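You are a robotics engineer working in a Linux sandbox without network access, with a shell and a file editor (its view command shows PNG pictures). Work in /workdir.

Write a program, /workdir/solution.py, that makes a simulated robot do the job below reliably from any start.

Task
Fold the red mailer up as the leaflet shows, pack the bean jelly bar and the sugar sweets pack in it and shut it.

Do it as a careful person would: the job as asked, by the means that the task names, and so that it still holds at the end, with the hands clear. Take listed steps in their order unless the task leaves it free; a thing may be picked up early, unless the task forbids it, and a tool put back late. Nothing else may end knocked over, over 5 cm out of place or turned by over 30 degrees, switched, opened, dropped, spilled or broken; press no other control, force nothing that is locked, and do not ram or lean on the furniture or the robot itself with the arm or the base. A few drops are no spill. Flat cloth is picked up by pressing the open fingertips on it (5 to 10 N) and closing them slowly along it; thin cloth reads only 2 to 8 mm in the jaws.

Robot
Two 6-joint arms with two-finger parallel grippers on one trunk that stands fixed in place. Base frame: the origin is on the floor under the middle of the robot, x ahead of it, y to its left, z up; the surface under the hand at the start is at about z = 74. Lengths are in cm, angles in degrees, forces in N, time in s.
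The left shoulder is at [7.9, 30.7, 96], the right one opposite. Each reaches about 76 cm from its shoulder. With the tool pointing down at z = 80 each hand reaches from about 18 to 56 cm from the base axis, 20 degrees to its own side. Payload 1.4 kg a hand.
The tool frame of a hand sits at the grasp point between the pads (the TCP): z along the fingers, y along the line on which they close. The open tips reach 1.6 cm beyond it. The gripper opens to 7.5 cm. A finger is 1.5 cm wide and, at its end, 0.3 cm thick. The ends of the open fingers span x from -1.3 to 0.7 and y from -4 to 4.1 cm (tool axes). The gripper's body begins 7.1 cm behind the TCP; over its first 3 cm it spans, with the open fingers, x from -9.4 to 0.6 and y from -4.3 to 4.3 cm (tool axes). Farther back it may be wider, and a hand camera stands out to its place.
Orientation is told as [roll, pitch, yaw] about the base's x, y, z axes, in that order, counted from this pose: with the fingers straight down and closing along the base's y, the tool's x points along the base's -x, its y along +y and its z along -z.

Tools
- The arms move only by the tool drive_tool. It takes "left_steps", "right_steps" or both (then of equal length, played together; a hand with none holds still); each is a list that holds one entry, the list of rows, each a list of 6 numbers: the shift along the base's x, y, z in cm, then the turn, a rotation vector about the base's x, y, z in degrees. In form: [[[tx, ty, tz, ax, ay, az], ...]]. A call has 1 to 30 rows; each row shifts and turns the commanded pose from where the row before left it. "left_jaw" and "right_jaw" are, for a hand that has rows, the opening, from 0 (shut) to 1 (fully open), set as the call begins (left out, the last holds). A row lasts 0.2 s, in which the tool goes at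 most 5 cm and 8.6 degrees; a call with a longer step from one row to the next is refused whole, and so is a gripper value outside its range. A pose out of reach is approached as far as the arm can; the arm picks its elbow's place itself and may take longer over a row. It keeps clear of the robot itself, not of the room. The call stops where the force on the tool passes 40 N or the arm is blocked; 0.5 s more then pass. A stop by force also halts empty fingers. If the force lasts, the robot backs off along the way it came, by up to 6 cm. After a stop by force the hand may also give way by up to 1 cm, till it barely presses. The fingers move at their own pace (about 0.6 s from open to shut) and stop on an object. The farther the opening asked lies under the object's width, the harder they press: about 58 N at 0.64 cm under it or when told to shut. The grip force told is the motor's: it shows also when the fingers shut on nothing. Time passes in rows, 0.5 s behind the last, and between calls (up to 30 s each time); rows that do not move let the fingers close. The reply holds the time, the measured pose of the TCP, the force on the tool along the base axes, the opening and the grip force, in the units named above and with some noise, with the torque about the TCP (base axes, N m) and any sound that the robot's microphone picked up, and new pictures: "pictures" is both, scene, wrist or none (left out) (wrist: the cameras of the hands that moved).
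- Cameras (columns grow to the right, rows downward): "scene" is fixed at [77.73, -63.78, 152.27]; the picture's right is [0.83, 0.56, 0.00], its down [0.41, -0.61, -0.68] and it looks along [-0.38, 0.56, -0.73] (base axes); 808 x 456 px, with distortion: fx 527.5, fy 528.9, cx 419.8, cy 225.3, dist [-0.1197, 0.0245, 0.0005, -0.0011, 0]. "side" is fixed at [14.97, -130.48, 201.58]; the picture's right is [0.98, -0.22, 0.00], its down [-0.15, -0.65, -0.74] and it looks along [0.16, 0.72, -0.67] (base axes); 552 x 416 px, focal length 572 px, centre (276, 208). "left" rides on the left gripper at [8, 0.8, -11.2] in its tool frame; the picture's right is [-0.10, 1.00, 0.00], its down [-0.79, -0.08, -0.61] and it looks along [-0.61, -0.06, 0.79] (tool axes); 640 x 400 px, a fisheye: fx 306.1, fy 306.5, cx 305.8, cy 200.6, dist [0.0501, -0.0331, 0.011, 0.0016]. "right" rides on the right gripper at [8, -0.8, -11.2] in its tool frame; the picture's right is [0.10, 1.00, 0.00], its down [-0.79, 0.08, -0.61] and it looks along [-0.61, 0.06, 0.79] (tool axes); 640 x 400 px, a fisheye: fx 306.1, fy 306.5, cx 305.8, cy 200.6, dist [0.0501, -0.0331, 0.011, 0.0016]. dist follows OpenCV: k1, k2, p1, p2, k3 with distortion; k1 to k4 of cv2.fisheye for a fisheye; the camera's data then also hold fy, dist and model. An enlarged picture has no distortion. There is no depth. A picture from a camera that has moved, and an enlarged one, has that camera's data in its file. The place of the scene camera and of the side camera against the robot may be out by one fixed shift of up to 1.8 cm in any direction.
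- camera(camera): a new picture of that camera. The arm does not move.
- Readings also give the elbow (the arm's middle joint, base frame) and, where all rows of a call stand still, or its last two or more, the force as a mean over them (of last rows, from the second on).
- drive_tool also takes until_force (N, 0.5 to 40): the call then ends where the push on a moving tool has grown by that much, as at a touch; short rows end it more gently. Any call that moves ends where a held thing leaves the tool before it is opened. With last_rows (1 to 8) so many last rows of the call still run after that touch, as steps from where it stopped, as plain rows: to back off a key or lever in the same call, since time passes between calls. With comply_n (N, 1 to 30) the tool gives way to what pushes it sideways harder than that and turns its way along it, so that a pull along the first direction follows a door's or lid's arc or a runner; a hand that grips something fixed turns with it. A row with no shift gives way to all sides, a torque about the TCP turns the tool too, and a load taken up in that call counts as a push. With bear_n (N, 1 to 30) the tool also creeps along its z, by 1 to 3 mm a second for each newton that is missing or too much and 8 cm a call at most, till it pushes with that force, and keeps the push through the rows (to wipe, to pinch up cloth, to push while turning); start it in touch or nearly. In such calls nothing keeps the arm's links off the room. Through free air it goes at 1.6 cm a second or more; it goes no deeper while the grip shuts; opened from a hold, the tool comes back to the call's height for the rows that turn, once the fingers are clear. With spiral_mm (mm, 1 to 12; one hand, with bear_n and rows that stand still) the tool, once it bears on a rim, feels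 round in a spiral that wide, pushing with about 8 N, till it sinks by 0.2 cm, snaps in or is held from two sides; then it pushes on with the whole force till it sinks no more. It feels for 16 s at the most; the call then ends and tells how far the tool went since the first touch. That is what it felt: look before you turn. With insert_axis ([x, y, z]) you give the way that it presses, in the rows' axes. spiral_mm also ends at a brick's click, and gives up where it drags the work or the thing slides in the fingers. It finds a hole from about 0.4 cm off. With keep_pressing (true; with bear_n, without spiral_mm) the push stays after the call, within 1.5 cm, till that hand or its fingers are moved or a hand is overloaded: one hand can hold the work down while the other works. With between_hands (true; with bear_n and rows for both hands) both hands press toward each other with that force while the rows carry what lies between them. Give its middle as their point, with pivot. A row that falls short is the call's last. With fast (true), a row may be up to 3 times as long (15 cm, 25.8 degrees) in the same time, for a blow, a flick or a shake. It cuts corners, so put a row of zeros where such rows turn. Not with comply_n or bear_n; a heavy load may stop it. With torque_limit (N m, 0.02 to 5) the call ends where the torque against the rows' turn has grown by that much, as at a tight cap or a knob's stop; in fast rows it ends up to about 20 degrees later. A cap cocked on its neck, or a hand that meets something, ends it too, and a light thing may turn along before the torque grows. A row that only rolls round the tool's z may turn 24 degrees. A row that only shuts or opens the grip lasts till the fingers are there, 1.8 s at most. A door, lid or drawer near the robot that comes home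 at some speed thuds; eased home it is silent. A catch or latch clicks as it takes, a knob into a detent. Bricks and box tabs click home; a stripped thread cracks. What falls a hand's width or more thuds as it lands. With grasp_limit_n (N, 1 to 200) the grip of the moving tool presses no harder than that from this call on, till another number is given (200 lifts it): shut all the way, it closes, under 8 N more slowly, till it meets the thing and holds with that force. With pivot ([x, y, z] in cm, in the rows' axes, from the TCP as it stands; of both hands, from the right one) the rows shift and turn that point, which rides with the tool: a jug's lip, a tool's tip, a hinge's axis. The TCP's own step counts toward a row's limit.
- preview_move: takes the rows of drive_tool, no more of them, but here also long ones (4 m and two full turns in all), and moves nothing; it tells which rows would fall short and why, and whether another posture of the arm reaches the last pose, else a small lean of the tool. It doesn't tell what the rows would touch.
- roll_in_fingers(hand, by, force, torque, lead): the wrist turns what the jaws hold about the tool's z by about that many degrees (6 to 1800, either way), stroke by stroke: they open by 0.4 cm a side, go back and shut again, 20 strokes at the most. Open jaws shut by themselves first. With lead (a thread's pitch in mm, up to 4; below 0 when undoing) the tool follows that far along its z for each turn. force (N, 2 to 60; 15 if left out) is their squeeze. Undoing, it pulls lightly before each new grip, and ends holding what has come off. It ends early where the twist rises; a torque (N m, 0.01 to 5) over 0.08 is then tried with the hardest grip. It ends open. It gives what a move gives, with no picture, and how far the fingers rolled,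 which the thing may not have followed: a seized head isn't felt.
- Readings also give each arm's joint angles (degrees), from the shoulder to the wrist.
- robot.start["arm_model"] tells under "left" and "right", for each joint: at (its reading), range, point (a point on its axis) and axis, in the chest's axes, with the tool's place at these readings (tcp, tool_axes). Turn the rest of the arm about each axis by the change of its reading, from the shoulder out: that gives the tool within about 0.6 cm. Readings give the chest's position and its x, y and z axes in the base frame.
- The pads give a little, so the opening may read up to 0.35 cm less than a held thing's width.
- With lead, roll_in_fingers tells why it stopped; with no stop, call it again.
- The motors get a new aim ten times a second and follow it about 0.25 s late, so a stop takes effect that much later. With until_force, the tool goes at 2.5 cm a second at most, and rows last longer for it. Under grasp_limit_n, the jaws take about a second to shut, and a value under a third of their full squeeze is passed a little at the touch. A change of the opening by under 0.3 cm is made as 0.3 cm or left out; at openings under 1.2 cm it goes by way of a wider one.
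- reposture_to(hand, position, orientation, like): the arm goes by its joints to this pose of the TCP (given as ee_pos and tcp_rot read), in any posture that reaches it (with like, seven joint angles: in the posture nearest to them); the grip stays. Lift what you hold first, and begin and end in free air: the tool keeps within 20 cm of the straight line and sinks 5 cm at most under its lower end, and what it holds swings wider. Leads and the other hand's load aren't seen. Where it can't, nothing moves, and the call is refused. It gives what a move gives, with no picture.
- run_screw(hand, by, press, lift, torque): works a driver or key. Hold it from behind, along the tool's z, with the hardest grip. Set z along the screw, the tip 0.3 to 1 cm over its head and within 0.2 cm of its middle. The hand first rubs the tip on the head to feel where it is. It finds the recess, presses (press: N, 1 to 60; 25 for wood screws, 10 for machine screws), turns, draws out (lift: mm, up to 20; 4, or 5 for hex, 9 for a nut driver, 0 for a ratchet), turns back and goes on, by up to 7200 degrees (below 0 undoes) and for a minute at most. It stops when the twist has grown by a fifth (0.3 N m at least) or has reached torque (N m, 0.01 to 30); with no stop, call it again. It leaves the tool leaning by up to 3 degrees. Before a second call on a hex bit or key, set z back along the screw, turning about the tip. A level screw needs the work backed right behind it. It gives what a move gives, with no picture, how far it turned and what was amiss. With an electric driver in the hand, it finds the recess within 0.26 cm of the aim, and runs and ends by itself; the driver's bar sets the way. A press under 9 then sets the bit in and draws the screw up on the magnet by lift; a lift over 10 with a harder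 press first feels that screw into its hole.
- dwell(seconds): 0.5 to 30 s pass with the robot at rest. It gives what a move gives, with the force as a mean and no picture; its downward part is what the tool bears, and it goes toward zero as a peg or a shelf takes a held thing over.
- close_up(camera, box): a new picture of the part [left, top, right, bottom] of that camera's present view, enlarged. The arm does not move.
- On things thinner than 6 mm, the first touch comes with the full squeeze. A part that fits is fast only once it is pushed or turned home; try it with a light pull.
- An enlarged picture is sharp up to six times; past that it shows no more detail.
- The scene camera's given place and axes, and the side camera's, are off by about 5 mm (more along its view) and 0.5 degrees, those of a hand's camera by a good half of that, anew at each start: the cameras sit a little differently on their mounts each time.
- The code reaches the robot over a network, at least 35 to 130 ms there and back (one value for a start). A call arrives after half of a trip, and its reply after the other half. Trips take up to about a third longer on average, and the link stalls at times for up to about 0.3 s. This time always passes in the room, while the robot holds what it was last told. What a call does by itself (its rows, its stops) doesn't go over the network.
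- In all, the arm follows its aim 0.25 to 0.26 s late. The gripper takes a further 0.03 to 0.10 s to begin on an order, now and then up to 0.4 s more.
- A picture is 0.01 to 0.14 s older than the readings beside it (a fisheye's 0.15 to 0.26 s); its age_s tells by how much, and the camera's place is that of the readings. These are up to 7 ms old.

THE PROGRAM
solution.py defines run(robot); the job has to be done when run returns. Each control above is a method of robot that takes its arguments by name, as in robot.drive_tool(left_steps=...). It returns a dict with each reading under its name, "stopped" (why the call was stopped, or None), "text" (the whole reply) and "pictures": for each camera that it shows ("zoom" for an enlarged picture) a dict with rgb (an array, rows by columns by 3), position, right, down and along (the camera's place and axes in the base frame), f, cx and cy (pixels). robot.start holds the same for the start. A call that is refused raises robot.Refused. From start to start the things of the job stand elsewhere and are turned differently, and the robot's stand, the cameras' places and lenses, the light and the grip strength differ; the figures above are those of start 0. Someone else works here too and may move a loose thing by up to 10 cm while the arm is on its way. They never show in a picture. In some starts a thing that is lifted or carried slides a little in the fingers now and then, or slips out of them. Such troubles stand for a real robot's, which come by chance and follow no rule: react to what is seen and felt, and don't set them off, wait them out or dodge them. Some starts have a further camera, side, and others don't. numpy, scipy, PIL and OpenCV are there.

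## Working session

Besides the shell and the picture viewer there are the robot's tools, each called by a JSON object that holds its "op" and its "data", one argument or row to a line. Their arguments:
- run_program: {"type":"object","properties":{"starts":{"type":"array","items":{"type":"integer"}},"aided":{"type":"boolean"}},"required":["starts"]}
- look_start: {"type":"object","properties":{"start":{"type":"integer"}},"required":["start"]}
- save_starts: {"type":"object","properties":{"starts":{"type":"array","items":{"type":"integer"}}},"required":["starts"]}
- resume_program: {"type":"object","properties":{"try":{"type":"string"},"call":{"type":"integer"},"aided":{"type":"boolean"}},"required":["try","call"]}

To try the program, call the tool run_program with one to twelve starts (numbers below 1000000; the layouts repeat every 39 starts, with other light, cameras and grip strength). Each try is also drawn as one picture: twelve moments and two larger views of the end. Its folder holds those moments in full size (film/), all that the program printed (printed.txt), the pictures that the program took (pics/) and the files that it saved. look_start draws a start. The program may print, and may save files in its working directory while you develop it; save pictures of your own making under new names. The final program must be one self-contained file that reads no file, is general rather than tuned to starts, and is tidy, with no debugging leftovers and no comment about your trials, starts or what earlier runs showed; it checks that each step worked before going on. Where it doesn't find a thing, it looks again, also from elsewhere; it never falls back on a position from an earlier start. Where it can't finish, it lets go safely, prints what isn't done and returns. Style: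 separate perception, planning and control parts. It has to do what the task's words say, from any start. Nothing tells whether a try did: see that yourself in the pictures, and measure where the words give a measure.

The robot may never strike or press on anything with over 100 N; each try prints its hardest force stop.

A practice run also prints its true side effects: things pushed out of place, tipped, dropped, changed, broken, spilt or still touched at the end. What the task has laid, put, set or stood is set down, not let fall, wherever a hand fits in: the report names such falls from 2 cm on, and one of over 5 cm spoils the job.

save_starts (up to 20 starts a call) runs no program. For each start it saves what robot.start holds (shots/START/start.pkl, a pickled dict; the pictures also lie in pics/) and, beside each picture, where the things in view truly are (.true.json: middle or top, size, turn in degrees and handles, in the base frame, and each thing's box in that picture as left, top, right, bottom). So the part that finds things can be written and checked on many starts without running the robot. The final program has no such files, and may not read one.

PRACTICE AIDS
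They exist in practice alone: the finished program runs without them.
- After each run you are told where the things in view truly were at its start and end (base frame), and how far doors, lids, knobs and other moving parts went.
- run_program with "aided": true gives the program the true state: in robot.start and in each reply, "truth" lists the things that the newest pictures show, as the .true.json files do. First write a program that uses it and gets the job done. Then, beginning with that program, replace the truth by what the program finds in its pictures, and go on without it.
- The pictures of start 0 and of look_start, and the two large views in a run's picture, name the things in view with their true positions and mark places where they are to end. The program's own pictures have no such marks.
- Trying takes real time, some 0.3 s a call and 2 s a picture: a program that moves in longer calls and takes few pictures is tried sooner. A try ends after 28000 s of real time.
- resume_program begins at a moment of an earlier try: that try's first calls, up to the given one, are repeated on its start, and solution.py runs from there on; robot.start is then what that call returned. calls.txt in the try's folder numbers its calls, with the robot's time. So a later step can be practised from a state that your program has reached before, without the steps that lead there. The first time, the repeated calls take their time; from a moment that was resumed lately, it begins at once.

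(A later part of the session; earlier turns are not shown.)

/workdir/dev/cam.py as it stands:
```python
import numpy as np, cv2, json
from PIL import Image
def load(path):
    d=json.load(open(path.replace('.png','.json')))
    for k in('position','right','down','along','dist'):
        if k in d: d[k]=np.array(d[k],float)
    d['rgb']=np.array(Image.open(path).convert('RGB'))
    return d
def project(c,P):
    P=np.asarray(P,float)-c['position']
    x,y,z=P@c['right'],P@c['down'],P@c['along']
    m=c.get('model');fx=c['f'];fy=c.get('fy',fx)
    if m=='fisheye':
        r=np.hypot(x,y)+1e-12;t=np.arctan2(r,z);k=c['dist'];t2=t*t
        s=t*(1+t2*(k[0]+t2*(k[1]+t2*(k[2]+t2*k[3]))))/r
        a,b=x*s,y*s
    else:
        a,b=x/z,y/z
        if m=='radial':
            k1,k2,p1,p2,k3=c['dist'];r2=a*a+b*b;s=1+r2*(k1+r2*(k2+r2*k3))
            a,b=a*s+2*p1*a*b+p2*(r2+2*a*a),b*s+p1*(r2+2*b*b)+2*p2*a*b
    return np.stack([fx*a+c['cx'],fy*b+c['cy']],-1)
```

View /workdir/tmp/a.png

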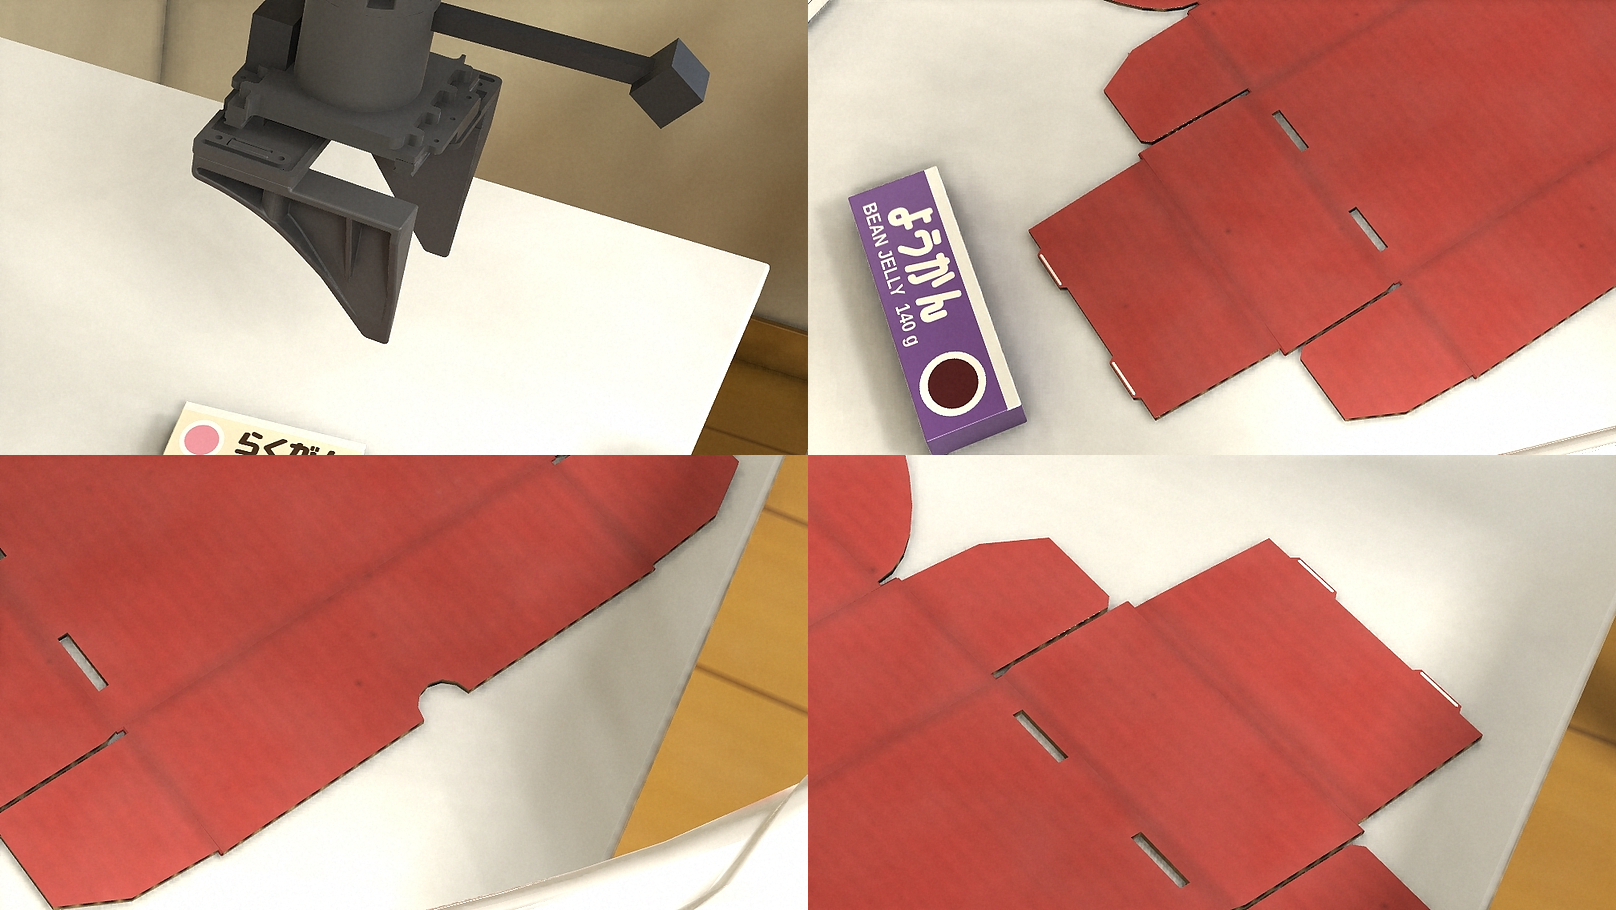

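```bash
cd /workdir; cat > dev/a_base.py <<'E'
import numpy as np
import cv2
from scipy.spatial.transform import Rotation

# ----------------------------------------------------------------------------
# Geometry helpers
# ----------------------------------------------------------------------------
EX, EY, EZ = np.eye(3)
TOOL_DOWN = np.diag([-1.0, 1.0, -1.0])
SIDES = ("left", "right")


def vec(*values):
    return np.array(values, float)


def unit(v):
    v = np.asarray(v, float)
    return v / max(np.linalg.norm(v), 1e-12)


def cosd(a):
    return np.cos(np.radians(a))


def sind(a):
    return np.sin(np.radians(a))


def wrap(a):
    return (a + 180.0) % 360.0 - 180.0


def heading(v):
    return float(np.degrees(np.arctan2(v[1], v[0])))


def rotvec(v):
    """Rotation matrix of a rotation vector in degrees."""
    return cv2.Rodrigues(np.radians(np.asarray(v, float)))[0]


def turn_of(R):
    """Rotation vector in degrees of a rotation matrix."""
    return Rotation.from_matrix(R).as_rotvec(degrees=True)


def frame(R=None, p=None):
    T = np.eye(4)
    if R is not None:
        T[:3, :3] = R
    if p is not None:
        T[:3, 3] = p
    return T


def inverse(T):
    return frame(T[:3, :3].T, -T[:3, :3].T @ T[:3, 3])


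def apply(T, points):
    return np.asarray(points, float) @ T[:3, :3].T + T[:3, 3]


def turn_about(point, turn):
    """Rigid motion that turns about an axis through a point."""
    R = rotvec(turn)
    return frame(R, point - R @ point)


def flat_pose(x, y, z, yaw):
    return frame(rotvec(EZ * yaw), (x, y, z))


def tool_axes(along, across):
    """Tool orientation with the fingers along one direction and x as near as can be to another."""
    z = unit(along)
    x = unit(across - z * np.dot(across, z))
    return np.column_stack([x, np.cross(z, x), z])


def blend(A, B, s):
    """The pose a share s of the way from A to B."""
    R = rotvec(turn_of(B[:3, :3] @ A[:3, :3].T) * s) @ A[:3, :3]
    return frame(R, A[:3, 3] + (B[:3, 3] - A[:3, 3]) * s)


def read_pose(reply, side):
    R = Rotation.from_euler("xyz", reply[side + "_tcp_rot"], degrees=True).as_matrix()
    return frame(R @ TOOL_DOWN, reply[side + "_ee_pos"])


# ----------------------------------------------------------------------------
# Cameras
# ----------------------------------------------------------------------------
class Picture:
    """A picture with its lens and its pose (columns: right, down, along)."""

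    def __init__(self, data):
        self.rgb = np.ascontiguousarray(data["rgb"])
        self.height, self.width = self.rgb.shape[:2]
        R = np.column_stack([data["right"], data["down"], data["along"]])
        u, _, vt = np.linalg.svd(R)
        self.pose = frame(u @ vt, data["position"])
        self.focal = vec(data["f"], data.get("fy", data["f"]))
        self.centre = vec(data["cx"], data["cy"])
        self.model = data.get("model")
        self.dist = np.asarray(data.get("dist", np.zeros(5)), float)

    def pixels(self, local):
        """Pixels of points given in the camera's own axes."""
        x, y, z = local[..., 0], local[..., 1], local[..., 2]
        k = self.dist
        if self.model == "fisheye":
            r = np.hypot(x, y) + 1e-9
            t = np.minimum(np.arctan2(r, z), 1.6)
            t2 = t * t
            s = t * (1 + t2 * (k[0] + t2 * (k[1] + t2 * (k[2] + t2 * k[3])))) / r
            a, b = x * s, y * s
        else:
            z = np.maximum(z, 1e-3)
            a, b = x / z, y / z
            r2 = np.minimum(a * a + b * b, 1.5)
            s = 1 + r2 * (k[0] + r2 * (k[1] + r2 * k[4]))
            a, b = (a * s + 2 * k[2] * a * b + k[3] * (r2 + 2 * a * a),
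                    b * s + k[2] * (r2 + 2 * b * b) + 2 * k[3] * a * b)
        return np.stack([a, b], -1) * self.focal + self.centre

    def project(self, points, pose=None):
        return self.pixels(apply(inverse(self.pose if pose is None else pose), points))

    def rays(self, pixels):
        """Unit rays of pixels, in the camera's own axes."""
        q = (np.asarray(pixels, float).reshape(-1, 2) - self.centre) / self.focal
        k = self.dist
        if self.model == "fisheye":
            r = np.linalg.norm(q, axis=1) + 1e-9
            t = r.copy()
            for _ in range(8):
                t2 = t * t
                t = r / (1 + t2 * (k[0] + t2 * (k[1] + t2 * (k[2] + t2 * k[3]))))
            return np.column_stack([q * (np.sin(t) / r)[:, None], np.cos(t)])
        flat = cv2.undistortPoints(q.reshape(-1, 1, 2), np.eye(3), k).reshape(-1, 2)
        d = np.column_stack([flat, np.ones(len(flat))])
        return d / np.linalg.norm(d, axis=1)[:, None]

    def on_level(self, pixels, z):
        """Where the rays of pixels meet the level plane at height z."""
        d = self.rays(pixels) @ self.pose[:3, :3].T
        eye = self.pose[:3, 3]
        return eye + d * ((z - eye[2]) / np.minimum(d[:, 2], -1e-3))[:, None]
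E
cat > tmp/outline.py <<'E'
import sys; sys.path.insert(0,'dev')
from a_base import *
import cam, glob
from PIL import Image
# refine a homography of the top face from crease lines / known points, then show enlarged pieces with a grid
fs=sorted(glob.glob('runs/004_start3/pics/*zoom.png'))
c=Picture(cam.load('runs/003_start3/pics/005_zoom.png'))
def redness(rgb):
    f=rgb.astype(np.float32); return (f[...,0]-f[...,1])/(f[...,0]+f[...,1]+10)
S=40
X,Y=np.meshgrid(np.arange(-26,26,1/S),np.arange(33,-15,-1/S))
def rect(c,T,img):
    uv=c.project(apply(T,np.stack([X,Y,0*X],-1))).astype(np.float32)
    return cv2.remap(img,uv[...,0],uv[...,1],cv2.INTER_LINEAR)
from scipy.optimize import minimize
r=np.clip(redness(c.rgb)/0.45,0,1).astype(np.float32)
# symmetric about x=0 and side flaps symmetric about y=0, known hinge positions
def T_of(p): return frame(rotvec([0,0,-117.7+p[2]])@rotvec([p[4],p[5],0]),[41.5+p[0],0.1+p[1],74.2+p[3]])
Xs,Ys=np.meshgrid(np.arange(-26,26.01,0.125),np.arange(-14,33,0.125))
def cost(p):
    uv=c.project(apply(T_of([p[0],p[1],p[2],0,p[3],p[4]]),np.stack([Xs,Ys,0*Xs],-1))).astype(np.float32)
    m=cv2.remap(r,uv[...,0],uv[...,1],cv2.INTER_LINEAR)
    ok=(np.abs(Xs)<18)|(np.abs(Ys)<9); ok&=(Ys<26)|(np.abs(Xs)<11)
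    a=((m-m[:,::-1])**2*ok).sum()
    k=int(28/0.125)+1
    mm=m[:k]; b=((mm-mm[::-1])**2*(np.abs(Xs[:k])>10.8)*ok[:k]).sum()
    return a+b
res=minimize(cost,[0.2,0.5,0,0,0],method='Powell');print(res.x,res.fun)
p=res.x;T=T_of([p[0],p[1],p[2],0,p[3],p[4]])
im=rect(c,T,c.rgb)
m=rect(c,T,r); m=(m+m[:,::-1])/2
cs,_=cv2.findContours((m>0.5).astype(np.uint8),cv2.RETR_LIST,cv2.CHAIN_APPROX_NONE)
for k in sorted(cs,key=cv2.contourArea)[::-1][:6]:
    ap=cv2.approxPolyDP(k,3,True)[:,0]
    P=np.stack([ap[:,0]/S-26,33-ap[:,1]/S],1)
    if (P[:,0]>=0).any(): print([tuple(np.round(q,2).tolist()) for q in P if q[0]>=-0.1])
E
python3 tmp/outline.py
```

```text
[ 0.55873013 -0.77020973 -0.48452855  0.03409293 -0.15225481] 484.43784
[(0.57, -12.15), (0.93, -12.52), (1.07, -13.02), (1.73, -13.1), (10.52, -13.05), (10.8, -12.85), (14.4, -12.58), (16.77, -11.23), (16.8, -7.58), (16.35, -6.98), (17.23, -6.88), (17.42, -6.42), (18.88, -6.45), (22.7, -6.27), (22.98, -6.17), (23.62, -6.23), (24.0, -6.12), (24.0, -5.05), (24.28, -4.67), (24.28, -4.52), (24.1, -4.5), (24.08, -2.77), (24.12, -2.5), (24.25, -2.45), (24.02, -2.17), (24.0, 2.02), (24.28, 2.4), (24.28, 2.55), (24.1, 2.6), (24.1, 4.45), (24.22, 4.68), (24.0, 5.07), (24.0, 6.07), (23.6, 6.18), (17.38, 6.43), (17.23, 6.85), (16.42, 6.93), (16.77, 7.4), (16.83, 11.12), (16.67, 11.32), (14.27, 12.6), (10.73, 12.82), (10.45, 13.1), (9.92, 13.18), (11.38, 13.77), (12.52, 14.75), (13.52, 15.95), (14.7, 17.88), (15.17, 18.98), (15.17, 23.48), (14.9, 23.7), (10.1, 25.35), (9.85, 25.52), (9.8, 26.08), (9.38, 26.22), (9.27, 26.5), (9.27, 29.88), (9.15, 30.4), (8.58, 31.28), (7.88, 31.75), (6.52, 31.92)]
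[(12.25, 33.0), (12.88, 32.78), (12.85, 32.95), (12.98, 33.0), (13.1, 32.88), (12.92, 32.67), (13.3, 32.67), (13.5, 32.5), (13.73, 32.55), (13.8, 32.72), (13.95, 32.67), (14.0, 32.55), (13.83, 32.45), (13.85, 32.35), (14.02, 32.28), (14.33, 32.42), (14.45, 32.22), (14.65, 32.2), (14.58, 32.02), (14.83, 31.92), (14.83, 32.1), (15.17, 32.42), (15.23, 32.78), (15.15, 33.0), (14.33, 33.0), (14.5, 32.62), (14.15, 33.0)]
[(10.33, 4.85), (10.42, 4.7), (10.42, 2.38), (10.3, 2.18), (10.15, 2.15), (10.0, 2.43), (10.02, 4.73)]
```

```bash
cd /workdir; cat > dev/b_kin.py <<'E'


# ----------------------------------------------------------------------------
# The arms: kinematics and shape
# ----------------------------------------------------------------------------
MIRROR = {"left": 1.0, "right": -1.0}
ARM_ROOT = {"left": vec(6.0, 30.0, 96.0), "right": vec(6.0, -30.0, 96.0)}
SHOULDER_OUT, UPPER_ARM, FOREARM, FOREARM_BEND = 2.0, 26.4, 25.22, 13.76
WRIST_LINK, HAND_LENGTH, HAND_CRANK = 7.06, 16.95, 4.4
JOINT_RANGE = np.array([[-148, 173], [-88, 118], [2, 175], [-88, 88], [2, 178], [-118, 118]], float)


def read_joints(reply, side):
    return np.delete(np.array(reply[side + "_joint angles"], float), 2)


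def forward(side, q):
    """Tool pose and the points shoulder, elbow, end of forearm and wrist for six joint angles."""
    s = MIRROR[side]
    out = vec(cosd(q[0]), -s * sind(q[0]), 0.0)
    across = np.cross(EZ, out)

    def leaning(angle):
        return sind(angle) * out + cosd(angle) * EZ

    shoulder = ARM_ROOT[side] + SHOULDER_OUT * out
    elbow = shoulder + UPPER_ARM * leaning(q[1])
    knuckle = elbow + FOREARM * leaning(q[1] + q[2] - FOREARM_BEND)
    pitch = q[1] + q[2] + q[3]
    wrist = knuckle + WRIST_LINK * leaning(pitch)
    z = cosd(q[4] - 90) * leaning(pitch) + s * sind(q[4] - 90) * across
    x = rotvec(-s * q[5] * z) @ leaning(pitch + 90)
    tool = frame(np.column_stack([x, np.cross(z, x), z]), wrist + HAND_LENGTH * z + HAND_CRANK * x)
    return tool, np.array([shoulder, elbow, knuckle, wrist])


def backward(side, tool):
    """Joint angles for a tool pose, and how many degrees they stay inside their ranges (below 0: out of reach)."""
    s = MIRROR[side]
    x, z = tool[:3, 0], tool[:3, 2]
    w = tool[:3, 3] - HAND_LENGTH * z - HAND_CRANK * x - ARM_ROOT[side]
    azimuth = np.arctan2(w[1], w[0])
    out = vec(np.cos(azimuth), np.sin(azimuth), 0.0)
    across = vec(-out[1], out[0], 0.0)
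    pitch = np.arctan2(z @ out, z[2]) % (2 * np.pi)
    swing = np.degrees(np.arcsin(np.clip(s * (z @ across), -1, 1)))
    r = np.hypot(w[0], w[1]) - SHOULDER_OUT - WRIST_LINK * np.sin(pitch)
    h = w[2] - WRIST_LINK * np.cos(pitch)
    span = np.hypot(r, h)
    c = (span ** 2 - UPPER_ARM ** 2 - FOREARM ** 2) / (2 * UPPER_ARM * FOREARM)
    bend = np.arccos(np.clip(c, -1, 1))
    lean = np.arctan2(r, h) - np.arctan2(FOREARM * np.sin(bend), UPPER_ARM + FOREARM * np.cos(bend))
    back = np.cos(pitch) * out - np.sin(pitch) * EZ
    roll = np.degrees(np.arctan2(-s * (x @ np.cross(z, back)), x @ back))
    q2, q3 = np.degrees(lean), np.degrees(bend) + FOREARM_BEND
    q = vec(-s * np.degrees(azimuth), q2, q3, np.degrees(pitch) - q2 - q3, 90 + swing, roll)
    slack = min(np.min(q - JOINT_RANGE[:, 0]), np.min(JOINT_RANGE[:, 1] - q),
                5.0 * (UPPER_ARM + FOREARM - 0.3 - span))
    return q, float(slack)
E
cat > tmp/kin.py <<'E'
import pickle,re
exec(open('dev/a_base.py').read()); exec(open('dev/b_kin.py').read())
D=[]
for s in range(40):
    st=pickle.load(open(f'shots/{s}/start.pkl','rb'))
    for side in SIDES: D.append((side,np.delete(st['arm_model'][side]['at'],2),read_pose(st,side)))
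for l in open('runs/004_start3/printed.txt'):
    m=re.findall(r'\[[^\]]*\]',l)
    if ' t ' in l and len(m)==4:
        v=[eval(x) for x in m]
        D.append(('right',np.delete(v[3],2),read_pose({'right_ee_pos':v[0],'right_tcp_rot':v[1]},'right')))
E=np.array([np.r_[forward(s,q)[0][:3,3]-T[:3,3],turn_of(forward(s,q)[0][:3,:3]@T[:3,:3].T)] for s,q,T in D])
print(E.mean(0).round(2),E.std(0).round(2))
E=np.array([backward(s,T)[0]-q for s,q,T in D]);print(E.mean(0).round(2),E.std(0).round(2))
st=pickle.load(open(f'shots/0/start.pkl','rb'))
for side in SIDES:
    m=st['arm_model'][side];P=np.array(m['point']);A=np.array(m['axis']);R=np.array(m['tool_axes'])
    # wrist point: closest of axis 6 to axis 7
    t=np.linalg.lstsq(np.column_stack([A[5],-A[6]]),P[6]-P[5],rcond=None)[0];W=P[5]+t[0]*A[5]
    print(np.linalg.norm(W-P[4]),R@(np.array(m['tcp'])-W))
E
python3 tmp/kin.py
```

```text
[-0.01  0.    0.02 -0.01 -0.    0.02] [0.02 0.02 0.01 0.03 0.04 0.04]
[ 0.    0.01  0.03 -0.04 -0.01 -0.  ] [0.03 0.05 0.06 0.04 0.03 0.04]
7.394889656188492 [ 4.39608927e+00 -1.45031295e-03  1.66370906e+01]
7.401070868362045 [ 4.39498334e+00 -1.22686184e-03  1.66315335e+01]
```

```bash
cd /workdir; sed -i 's/= 7.06, 16.95, 4.4/= 7.4, 16.63, 4.4/' dev/b_kin.py; python3 tmp/kin.py | head -2
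cat > dev/c_model.py <<'E'


# ----------------------------------------------------------------------------
# The mailer. Its frame: origin under the middle of the floor panel, x to its
# right, y to its back (the lid), z up. Outlines are those of the flat blank.
# ----------------------------------------------------------------------------
CARD = 0.25
HALF_WIDTH, HALF_DEPTH, WALL = 10.83, 6.65, 6.31
EAR_X, RIM_X, INNER_X, INNER_END = 10.5, 17.13, 17.81, 23.9
LID_Y, TUCK_Y, TUCK_END, WING_X = 12.96, 25.9, 31.7, 9.7


class Panel:
    def __init__(self, name, parent, point, axis, outline):
        self.name, self.parent = name, parent
        self.point = vec(point[0], point[1], CARD / 2)
        self.axis = vec(axis[0], axis[1], 0.0)
        outline = np.array(outline, float)
        following = np.roll(outline, -1, 0)
        if np.sum(outline[:, 0] * following[:, 1] - outline[:, 1] * following[:, 0]) < 0:
            outline = outline[::-1]
        self.outline = outline


def build_panels():
    def both(half):
        return half + [(-x, y) for x, y in half[::-1]]

    front = [(EAR_X, -HALF_DEPTH), (EAR_X, -LID_Y), (1.05, -LID_Y), (0.95, -12.4), (0.5, -11.98)]
    tuck = [(9.2, TUCK_Y), (9.2, 29.8), (9.0, 30.55), (8.5, 31.15), (7.85, 31.55), (7.1, TUCK_END)]
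    panels = [
        Panel("floor", None, (0, 0), (1, 0), both([(HALF_WIDTH, -HALF_DEPTH), (HALF_WIDTH, HALF_DEPTH)])),
        Panel("front", "floor", (0, -HALF_DEPTH), (-1, 0), both(front)),
        Panel("back", "floor", (0, HALF_DEPTH), (1, 0), both([(EAR_X, HALF_DEPTH), (EAR_X, LID_Y)])),
        Panel("lid", "back", (0, LID_Y), (1, 0), both([(WING_X, LID_Y), (WING_X, TUCK_Y)])),
        Panel("tuck", "lid", (0, TUCK_Y), (1, 0), both(tuck)),
    ]
    ear = [(EAR_X, 6.95), (16.3, 6.95), (16.65, 7.4), (16.65, 11.15), (14.2, 12.5), (EAR_X, 12.75)]
    wing = [(WING_X, 13.15), (11.3, 13.8), (12.45, 14.75), (13.45, 15.95), (14.6, 17.85), (15.05, 18.9),
            (15.05, 23.45), (WING_X, 25.35)]

    def strip(x0, y0, x1, y1):
        return [(x0, -y0), (x1, -y1), (x1, y1), (x0, y0)]

    for s, tag in ((1, "R"), (-1, "L")):
        for name, parent, hinge, outline in (
                ("front_ear", "front", EAR_X, [(x, -y) for x, y in ear]),
                ("back_ear", "back", EAR_X, ear),
                ("outer", "floor", HALF_WIDTH, strip(HALF_WIDTH, 6.75, RIM_X, 6.75)),
                ("rim", "outer" + tag, RIM_X, strip(RIM_X, 6.35, INNER_X, 6.33)),
                ("inner", "rim" + tag, INNER_X, strip(INNER_X, 6.33, INNER_END, 6.05)),
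                ("wing", "lid", WING_X, wing)):
            panels.append(Panel(name + tag, parent, (s * hinge, 0), (0, -s), [(s * x, y) for x, y in outline]))
    return {panel.name: panel for panel in panels}


PANELS = build_panels()
HINGES = [name for name in PANELS if name != "floor"]


def panel_frames(pose, angles):
    """For each panel, the motion that takes its points of the flat blank to where they are now."""
    frames = {"floor": pose}
    for name in HINGES:
        panel = PANELS[name]
        frames[name] = frames[panel.parent] @ turn_about(panel.point, panel.axis * angles.get(name, 0.0))
    return frames
E
cat > dev/t_flat.py <<'E'
# dev-only: quick fit of a camera against the known (aided) mailer state
def redness(rgb):
    f = cv2.GaussianBlur(rgb.astype(np.float32), (0, 0), 0.7)
    return (f[..., 0] - f[..., 1]) / (f[..., 0] + f[..., 1] + 12.0)

def sample(img, uv):
    sh = uv.shape[:-1]
    uv = uv.reshape(-1, uv.shape[-2], 2).astype(np.float32) if uv.ndim > 2 else uv[None].astype(np.float32)
    return cv2.remap(img, uv[..., 0], uv[..., 1], cv2.INTER_LINEAR, borderMode=cv2.BORDER_REPLICATE).reshape(sh + img.shape[2:])

def edge_samples(step=0.7):
    out = []
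    for n, p in PANELS.items():
        for a, b in zip(p.outline, np.roll(p.outline, -1, 0)):
            L = np.linalg.norm(b - a); k = max(1, int(round(L / step))); t = (b - a) / L
            for i in range(k):
                q = a + (b - a) * (i + .5) / k; nn = vec(t[1], -t[0])
                o = q + 0.6 * nn
                if any(cv2.pointPolygonTest(pp.outline.astype(np.float32), (float(o[0]), float(o[1])), False) >= 0 for pp in PANELS.values()): continue
                out.append((n, q, nn))
    return out
ES = edge_samples()

def fit_camera(pic, pose, angles={}):
    """Corrected camera pose, given the true mailer pose."""
    F = panel_frames(pose, angles)
    P = np.array([apply(F[n], [q[0], q[1], CARD * 0.6]) for n, q, _ in ES])
    Q = np.array([apply(F[n], [q[0] + 0.1 * nn[0], q[1] + 0.1 * nn[1], CARD * 0.6]) for n, q, nn in ES])
    red = redness(pic.rgb); lum = pic.rgb.astype(np.float32).mean(2)
    x = np.zeros(6); sig = vec(4, 4, 4, 1.0, 1.0, 1.0)
    def cam(x): return pic.pose @ frame(rotvec(x[:3]), x[3:])
    for reach in (45, 35, 25, 18, 12, 8, 5, 4, 3, 3):
        u = pic.project(P, cam(x)); n = pic.project(Q, cam(x)) - u; n /= np.linalg.norm(n, axis=1)[:, None]
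        s = np.arange(-reach - 3, reach + 3.01, 0.5)
        uv = u[:, None] + s[None, :, None] * n[:, None]
        r = sample(red, uv); l = sample(lum, uv)
        g = (r[:, :-12] - r[:, 12:]) * (r[:, :-12] > 0.3) * (r[:, 12:] < 0.25) * (l[:, 12:] > 0.9 * l[:, :-12])
        fine = r[:, 5:-7] - r[:, 7:-5]
        sc = fine * (g > 0.2) * np.exp(-0.5 * (s[6:-6] / reach) ** 2)
        k = sc.argmax(1); d = s[6:-6][k]
        ok = (sc.max(1) > 0.02) & (u > 4).all(1) & (u < [pic.width - 5, pic.height - 5]).all(1)
        J = np.stack([((pic.project(P, cam(x + 1e-3 * e)) - u) * n).sum(1) / 1e-3 for e in np.eye(6)], 1)
        dx = np.zeros(6)
        for it in range(8):
            e = d - J @ dx
            w = ok / (1 + (e / max(0.8, reach / 4)) ** 2) ** 2 / max(1.0, reach / 3) ** 2
            dx = np.linalg.solve(J.T @ (J * w[:, None]) + np.diag(1 / sig ** 2), J.T @ (w * d) - x / sig ** 2)
        x = x + dx
    good = ok & (np.abs(d - J @ dx) < 1.5)
    return cam(x), int(good.sum()), float(np.sqrt(np.mean((d - J @ dx)[good] ** 2))) if good.any() else 9

def draw(pic, pose, angles, cam=None, scale=2):
    im = cv2.resize(pic.rgb, None, fx=scale, fy=scale, interpolation=cv2.INTER_CUBIC)
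    F = panel_frames(pose, angles)
    for n, p in PANELS.items():
        pts = np.concatenate([np.linspace(a, b, 8) for a, b in zip(p.outline, np.roll(p.outline, -1, 0))])
        u = pic.project(apply(F[n], np.column_stack([pts, np.full(len(pts), CARD / 2)])), cam)
        cv2.polylines(im, [np.round(((u + .5) * scale - .5) * 16).astype(np.int32)], True, (0, 255, 255), 1, cv2.LINE_AA, 4)
    return im
E
cat > dev/lib.py <<'E'
import glob,json,pickle,sys
sys.path.insert(0,'/workdir/dev')
import cam
from PIL import Image
for _f in ['a_base','b_kin','c_model','t_flat']: exec(compile(open(f'/workdir/dev/{_f}.py').read(),_f,'exec'))
def truth_of(s):
    T={}
    for f in glob.glob(f'/workdir/shots/{s}/pics/*.true.json'):
        for t in json.load(open(f))['things']: T[t['name']]=t
    return T
E
cat > tmp/t1.py <<'E'
exec(open('dev/lib.py').read())
ims=[]
for s in range(0,40):
    st=pickle.load(open(f'shots/{s}/start.pkl','rb'));m=truth_of(s)['red mailer']
    pose=flat_pose(*m['centre'][:2],74,m['yaw'])
    o=[s]
    for c in('scene','left','right'):
        pic=Picture(st['pictures'][c]);C,n,e=fit_camera(pic,pose)
        o.append(f"{c} n={n:3d} e={e:.2f} dp={np.round(C[:3,3]-pic.pose[:3,3],1)} dr={np.round(turn_of(C[:3,:3]@pic.pose[:3,:3].T),1)}")
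        if s in(3,12): ims.append(cv2.resize(draw(pic,pose,{},C),(800,500)))
    if s<14: print(*o)
Image.fromarray(np.vstack([np.hstack(ims[0:2]),np.hstack(ims[2:4]),np.hstack(ims[4:6])])).save('tmp/a.png')
E
python3 tmp/t1.py
```

```text
[-0.    0.    0.   -0.01 -0.    0.02] [0.02 0.02 0.01 0.03 0.04 0.04]
[-0.    0.01 -0.01  0.   -0.01 -0.  ] [0.03 0.04 0.06 0.04 0.03 0.04]
0 scene n=270 e=0.30 dp=[ 0.9  0.6 -0. ] dr=[-0.4 -0.3 -0.2] left n=182 e=0.32 dp=[0.5 0.8 0.4] dr=[-3.1  0.7 -3.8] right n=194 e=0.36 dp=[-2.1 -1.3  0. ] dr=[-3.8 -4.6  1.9]
1 scene n=236 e=0.24 dp=[-0.2  0.6  0. ] dr=[ 0.2 -0.3 -0.1] left n=211 e=0.31 dp=[ 0.1  0.4 -0.4] dr=[-0.9 -1.3 -2.2] right n=220 e=0.30 dp=[-0.4  0.7 -0.4] dr=[ 0.5 -0.4 -3.2]
2 scene n=268 e=0.29 dp=[0.2 0.3 0.5] dr=[-0.4  0.1 -0.3] left n=181 e=0.36 dp=[0.3 0.2 0.2] dr=[-0.5  0.6  0.7] right n=181 e=0.27 dp=[-0.6  0.6 -0.6] dr=[-0.2 -3.1  2. ]
3 scene n=271 e=0.23 dp=[-0.7  0.1 -0.1] dr=[0.2 0.  0.2] left n=167 e=0.41 dp=[-0.2 -0.   0.4] dr=[-0.3 -0.8  0.9] right n=199 e=0.33 dp=[-0.   0.3  0.1] dr=[ 2.3 -0.1 -2.6]
4 scene n=271 e=0.30 dp=[ 0.3 -0.9 -0.9] dr=[0.2 0.1 0.1] left n=190 e=0.35 dp=[-0.4  0.9  0.3] dr=[-3.  -1.7  0.9] right n=186 e=0.47 dp=[-0.7 -0.3  0.4] dr=[-1.1 -1.9 -0. ]
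5 scene n=139 e=0.29 dp=[-0.3 -0.3 -0.7] dr=[0.1 0.1 0.3] left n=128 e=0.35 dp=[-0.6 -0.1 -0.1] dr=[-1.  -1.2  2.7] right n=215 e=0.34 dp=[-0.1 -0.3  0.5] dr=[-0.3  0.1  1.4]
6 scene n=189 e=0.25 dp=[ 0.  -0.3  0.1] dr=[-0.2  0.4 -0.4] left n=155 e=0.29 dp=[-0.3  0.7 -0.5] dr=[-1.7 -2.1  1.2] right n=200 e=0.50 dp=[-0.7  0.8  0.5] dr=[ 0.7  0.7 -0.6]
7 scene n=217 e=0.27 dp=[-0.5 -0.1 -0.1] dr=[-0.1 -0.6 -0. ] left n=220 e=0.30 dp=[-0.1  0.2 -1. ] dr=[ 0.9 -1.4 -0.1] right n=163 e=0.33 dp=[ 0.4 -0.1  0.3] dr=[3.4 0.6 1. ]
8 scene n=271 e=0.30 dp=[ 0.1 -0.2 -0.2] dr=[ 0.1 -0.2 -0.3] left n=172 e=0.56 dp=[ 0.1 -0.5  1.5] dr=[-0.3  2.7  0.8] right n=204 e=0.33 dp=[-1.2 -0.4 -0. ] dr=[-0.1 -4.6  5.7]
9 scene n=230 e=0.22 dp=[ 0.3  0.7 -0.7] dr=[-0.3  0.1  0.7] left n=169 e=0.35 dp=[-0.3  0.5  0.6] dr=[-3.   0.5  1.1] right n=205 e=0.33 dp=[-0.3 -0.7  0.2] dr=[ 1.4 -0.4  4.5]
10 scene n=238 e=0.30 dp=[-0.5  0.  -0.5] dr=[ 0.   0.1 -0.5] left n=131 e=0.26 dp=[-0.2 -0.  -0.3] dr=[ 0.7 -0.5  0.4] right n=193 e=0.28 dp=[ 0.1 -0.7 -0.3] dr=[ 0.9 -0.7  4.9]
11 scene n=225 e=0.28 dp=[ 0.1 -0.7 -0.3] dr=[ 0.2 -0.1 -0.2] left n=237 e=0.36 dp=[ 0.3  0.1 -0.1] dr=[0.7 0.6 1.7] right n=237 e=0.35 dp=[-1.   0.5 -1. ] dr=[-0.1 -5.2  2. ]
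12 scene n=270 e=0.25 dp=[ 0.4  0.1 -0.4] dr=[-0.2 -0.   0.1] left n=221 e=0.38 dp=[0.7 0.7 0.5] dr=[ 0.9  4.5 -0.8] right n=215 e=0.36 dp=[-0.5 -0.3 -0.5] dr=[-1.  -1.4  3.5]
13 scene n=257 e=0.27 dp=[ 1.2 -0.8 -1.1] dr=[ 0.1 -0.2 -0.3] left n=107 e=0.46 dp=[-0.8  1.5 -0.6] dr=[ 1.2 -2.9  1.1] right n=168 e=0.29 dp=[ 0.1 -0.2 -0.1] dr=[ 3.4 -0.8 -3. ]
```

View /workdir/tmp/a.png

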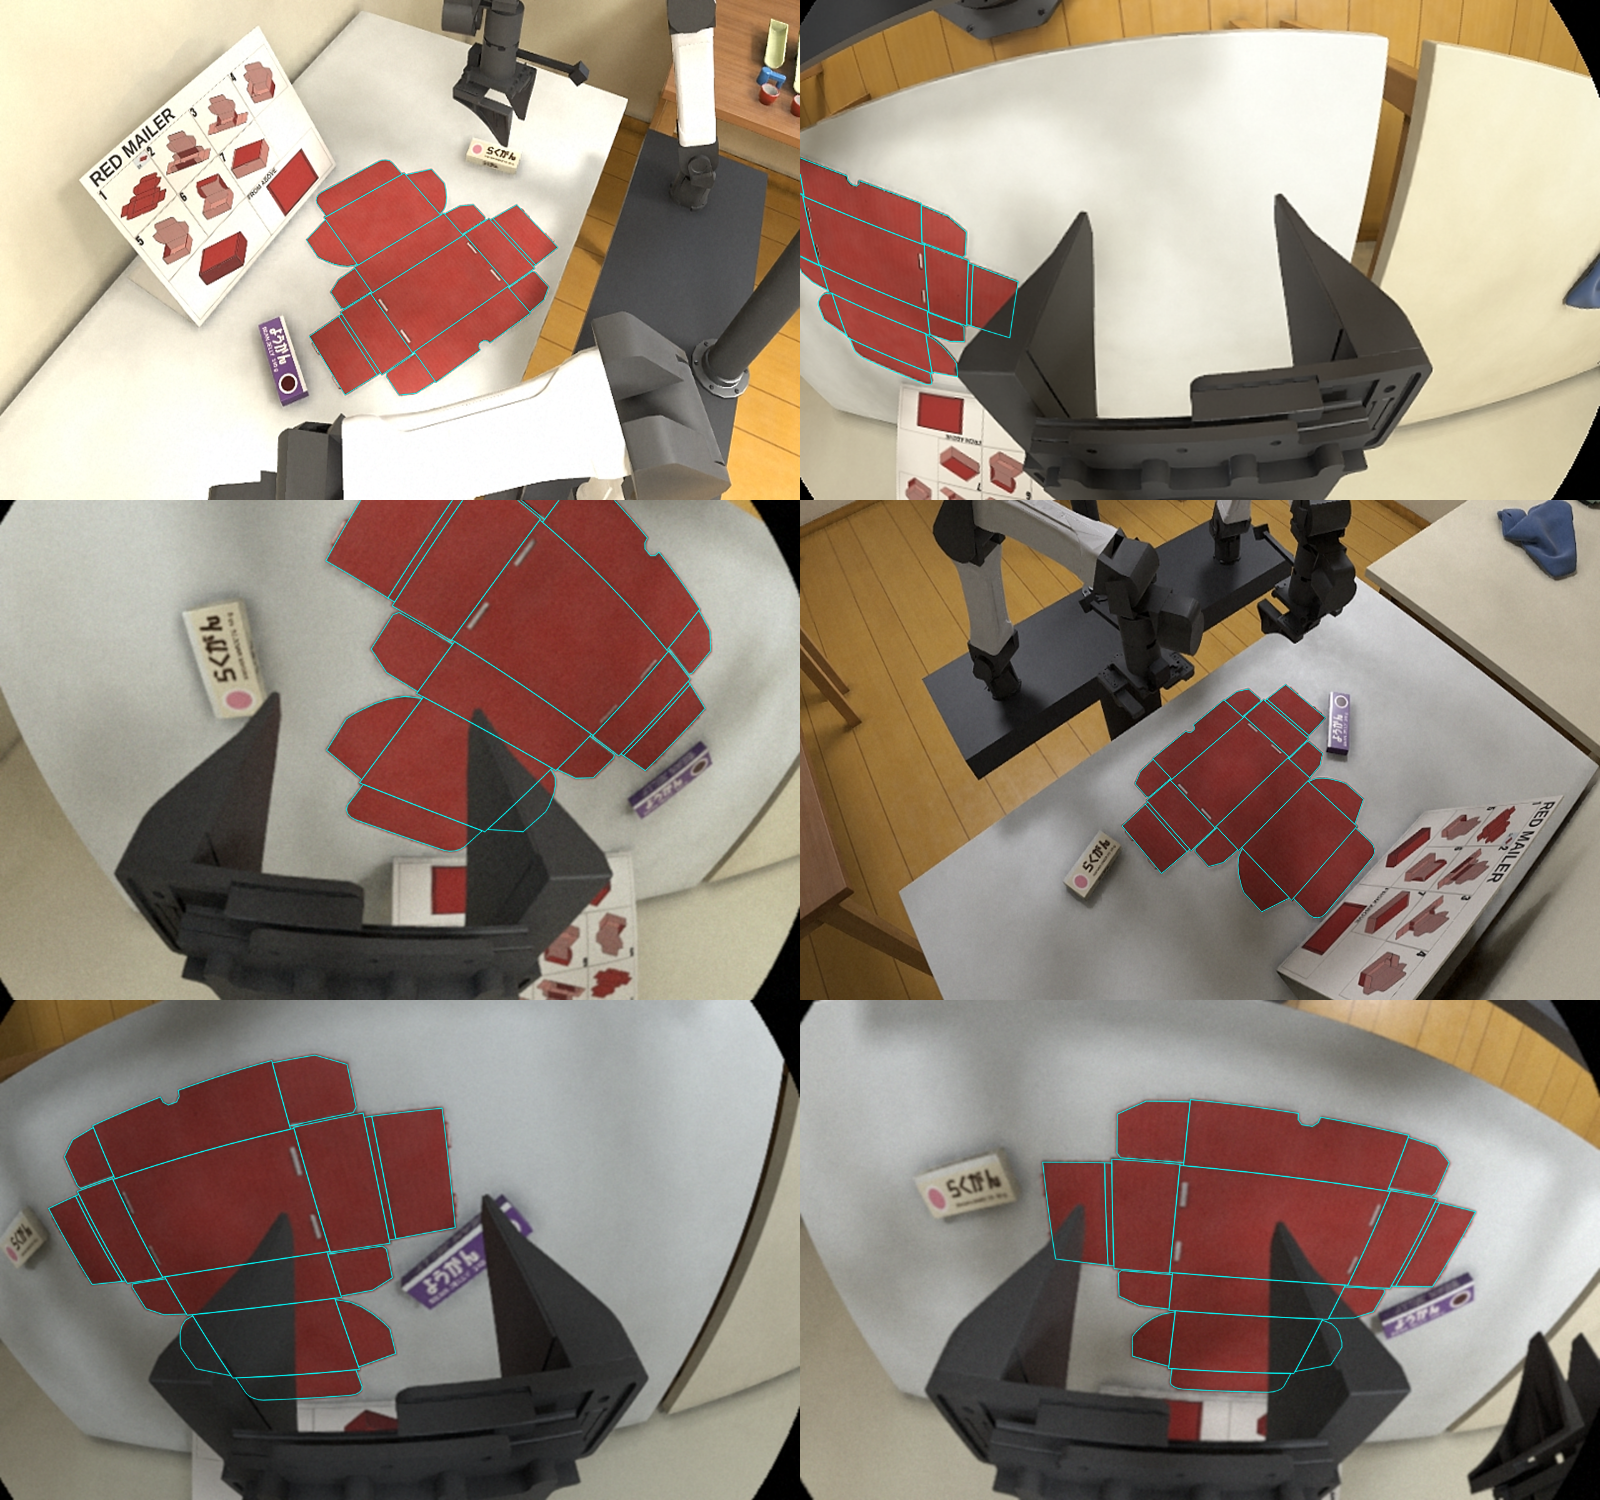

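```bash
cd /workdir; cat > dev/t_motion.py <<'E'
# dev-only motion layer for experiments
import pickle
LOG = open('log.txt', 'a')
def log(*a):
    print(*[np.round(x, 2).tolist() if isinstance(x, np.ndarray) else (round(x, 2) if isinstance(x, float) else x) for x in a], file=LOG, flush=True)

class Rig:
    def __init__(self, robot):
        self.robot = robot; self.last = robot.start; self.n = 0
        self.cmd = {s: read_pose(self.last, s) for s in SIDES}
        self.fix = {s: np.eye(4) for s in SIDES}   # true = fix @ read
        self.T = {}; self.note(self.last); self.shots = []
    def note(self, r):
        for t in r.get('truth', []) or []: self.T[t['name']] = t
    def read(self, s): return read_pose(self.last, s)
    def pose(self, s): return self.fix[s] @ self.read(s)
    def aim(self, s): return self.fix[s] @ self.cmd[s]
    def force(self, s): return np.array(self.last.get(s + '_mean force', self.last[s + '_ft_force']))
    def path(self, goals, step=2.0, turn=7.0, joint=False, jaw={}, raw=False, hold=0, **kw):
        """goals: side -> list of true poses (all lists of equal length)."""
        goals = {s: [g if raw else inverse(self.fix[s]) @ g for g in (G if isinstance(G, list) else [G])] for s, G in goals.items()}
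        seq = {s: [self.cmd[s]] for s in goals}
        for k in range(len(next(iter(goals.values())))):
            A = {s: seq[s][-1] for s in goals}
            def at(s, u):
                if not joint: return blend(A[s], goals[s][k], u)
                return forward(s, backward(s, A[s])[0] * (1 - u) + u * backward(s, goals[s][k])[0])[0]
            need = 1
            for s in goals:
                P = [at(s, u) for u in np.linspace(0, 1, 9)]
                for a, b in zip(P, P[1:]):
                    need = max(need, 8 * np.linalg.norm(b[:3, 3] - a[:3, 3]) / step, 8 * np.linalg.norm(turn_of(b[:3, :3] @ a[:3, :3].T)) / turn)
            n = int(np.ceil(need - 1e-6))
            for s in goals: seq[s] += [at(s, (i + 1) / n) for i in range(n)]
        for s in goals:
            seq[s] += [seq[s][-1]] * hold
            worst = min(backward(s, p)[1] for p in seq[s][1:])
            if worst < 0: log('  !! out of reach', s, worst, min((backward(s, p) for p in seq[s][1:]), key=lambda v: v[1])[0])
        total = len(next(iter(seq.values()))) - 1
        pics = kw.pop('pictures', None)
        for i in range(0, total, 30):
            args = dict(kw)
            for s in goals:
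                S = seq[s][i:i + 31]
                args[s + '_steps'] = [[[float(v) for v in np.r_[b[:3, 3] - a[:3, 3], turn_of(b[:3, :3] @ a[:3, :3].T)]] for a, b in zip(S, S[1:])]]
                if s in jaw: args[s + '_jaw'] = jaw[s]
                self.cmd[s] = S[-1]
            if pics and i + 30 >= total: args['pictures'] = pics
            self.last = r = self.robot.drive_tool(**args); self.n += 1; self.note(r)
            if r['stopped']:
                log('  stopped:', r['stopped'])
                for s in goals: self.cmd[s] = self.read(s)
                return r
        return r
    def jaws(self, **j):
        return self.path({s: [self.cmd[s]] for s in j}, raw=True, jaw=j, hold=2)
    def shot(self, name):
        r = self.robot.camera(camera=name); self.note(r); self.n += 1
        return r['pictures'][name]
    def zoom(self, centre, size, cam='scene'):
        pic = Picture(self.robot.start['pictures'][cam]) if not hasattr(self, 'scene') else self.scene
        u = pic.project(centre); w = size * pic.focal[0] / np.linalg.norm(pic.pose[:3, 3] - centre)
        b = [u[0] - w / 2, u[1] - w * .28, u[0] + w / 2, u[1] + w * .28]
        r = self.robot.close_up(camera=cam, box=[int(max(0, b[0])), int(max(0, b[1])), int(min(pic.width, b[2])), int(min(pic.height, b[3]))]); self.note(r); self.n += 1
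        return r['pictures']['zoom']
    def mailer(self):
        m = self.T['red mailer']; return flat_pose(*m['centre'][:2], 74.0, m['yaw'])
    def angles(self):
        out = {}
        for n, t in self.T.items():
            if 'now' in t:
                w = n.split()[2:]; tag = {'left': 'L', 'right': 'R'}.get(w[0], ''); w = ' '.join(w[1:] if tag else w)
                out[{'inner wall': 'inner', 'front ear': 'front_ear', 'back ear': 'back_ear', 'wall top': 'rim', 'outer wall': 'outer', 'front wall': 'front', 'back wall': 'back', 'lid': 'lid', 'lid wing': 'wing', 'tuck flap': 'tuck'}[w] + tag] = t['now']
        return out
    def state(self, tag):
        m = self.T['red mailer']
        log(f"[{self.n}] {tag} t={self.last['t']}", m['centre'], m['yaw'], 'tilt', m['tilt'], {k: v for k, v in self.angles().items() if abs(v) > 0.5})

def down(p, yaw=0, lean=0, lean_dir=0):
    """fingers lean towards lean_dir; yaw 0 = camera towards -x"""
    return frame(rotvec(-lean * vec(-sind(lean_dir), cosd(lean_dir), 0)) @ rotvec(EZ * yaw) @ TOOL_DOWN, p)
E
cat > dev/mk.sh <<'E'
#!/bin/bash
# usage: mk.sh exp.py  (experiment build)
cd /workdir/dev; cat a_base.py b_kin.py c_model.py t_flat.py t_motion.py "$@" > ../solution.py; python3 -m py_compile ../solution.py
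E
chmod +x dev/mk.sh
cat > dev/e1.py <<'E'
def run(robot):
    g = Rig(robot); M = g.mailer(); rng = np.random.default_rng(1); data = []
    park = {s: down(vec(25, 45 * MIRROR[s], 98)) for s in SIDES}
    g.path(park, step=4, joint=True)
    for s in SIDES:
        for i in range(22):
            while True:
                p = apply(M, [rng.uniform(-14, 14), rng.uniform(-10, 8), rng.uniform(7, 16)])
                az = heading(p - ARM_ROOT[s])
                G = down(p, az + rng.uniform(-100, 100), rng.uniform(0, 50), az + rng.uniform(-90, 90))
                cam = apply(G, [8, 0, -11.2])
                if backward(s, G)[1] > 6 and cam[2] > 86 and p[1] * MIRROR[s] > -10: break
            up = g.cmd[s].copy(); up[2, 3] += 4; G2 = G.copy(); G2[2, 3] += 4
            r = g.path({s: [G2, G] if backward(s, G2)[1] > 0 else [G]}, step=4, joint=True, hold=2, pictures='wrist', jaw={s: [1, 0, .5][i % 3]})
            data.append((s, {k: v for k, v in r.items() if k != 'text'}, g.cmd[s]))
            log(s, i, g.read(s)[:3, 3] - G[:3, 3], turn_of(g.read(s)[:3, :3] @ G[:3, :3].T), g.force(s))
        up = g.cmd[s].copy(); up[2, 3] += 5
        g.path({s: [park[s]]}, step=4, joint=True)
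    pickle.dump((data, robot.start), open('data.pkl', 'wb'))
E
dev/mk.sh e1.py
```

```text
(no output)
```

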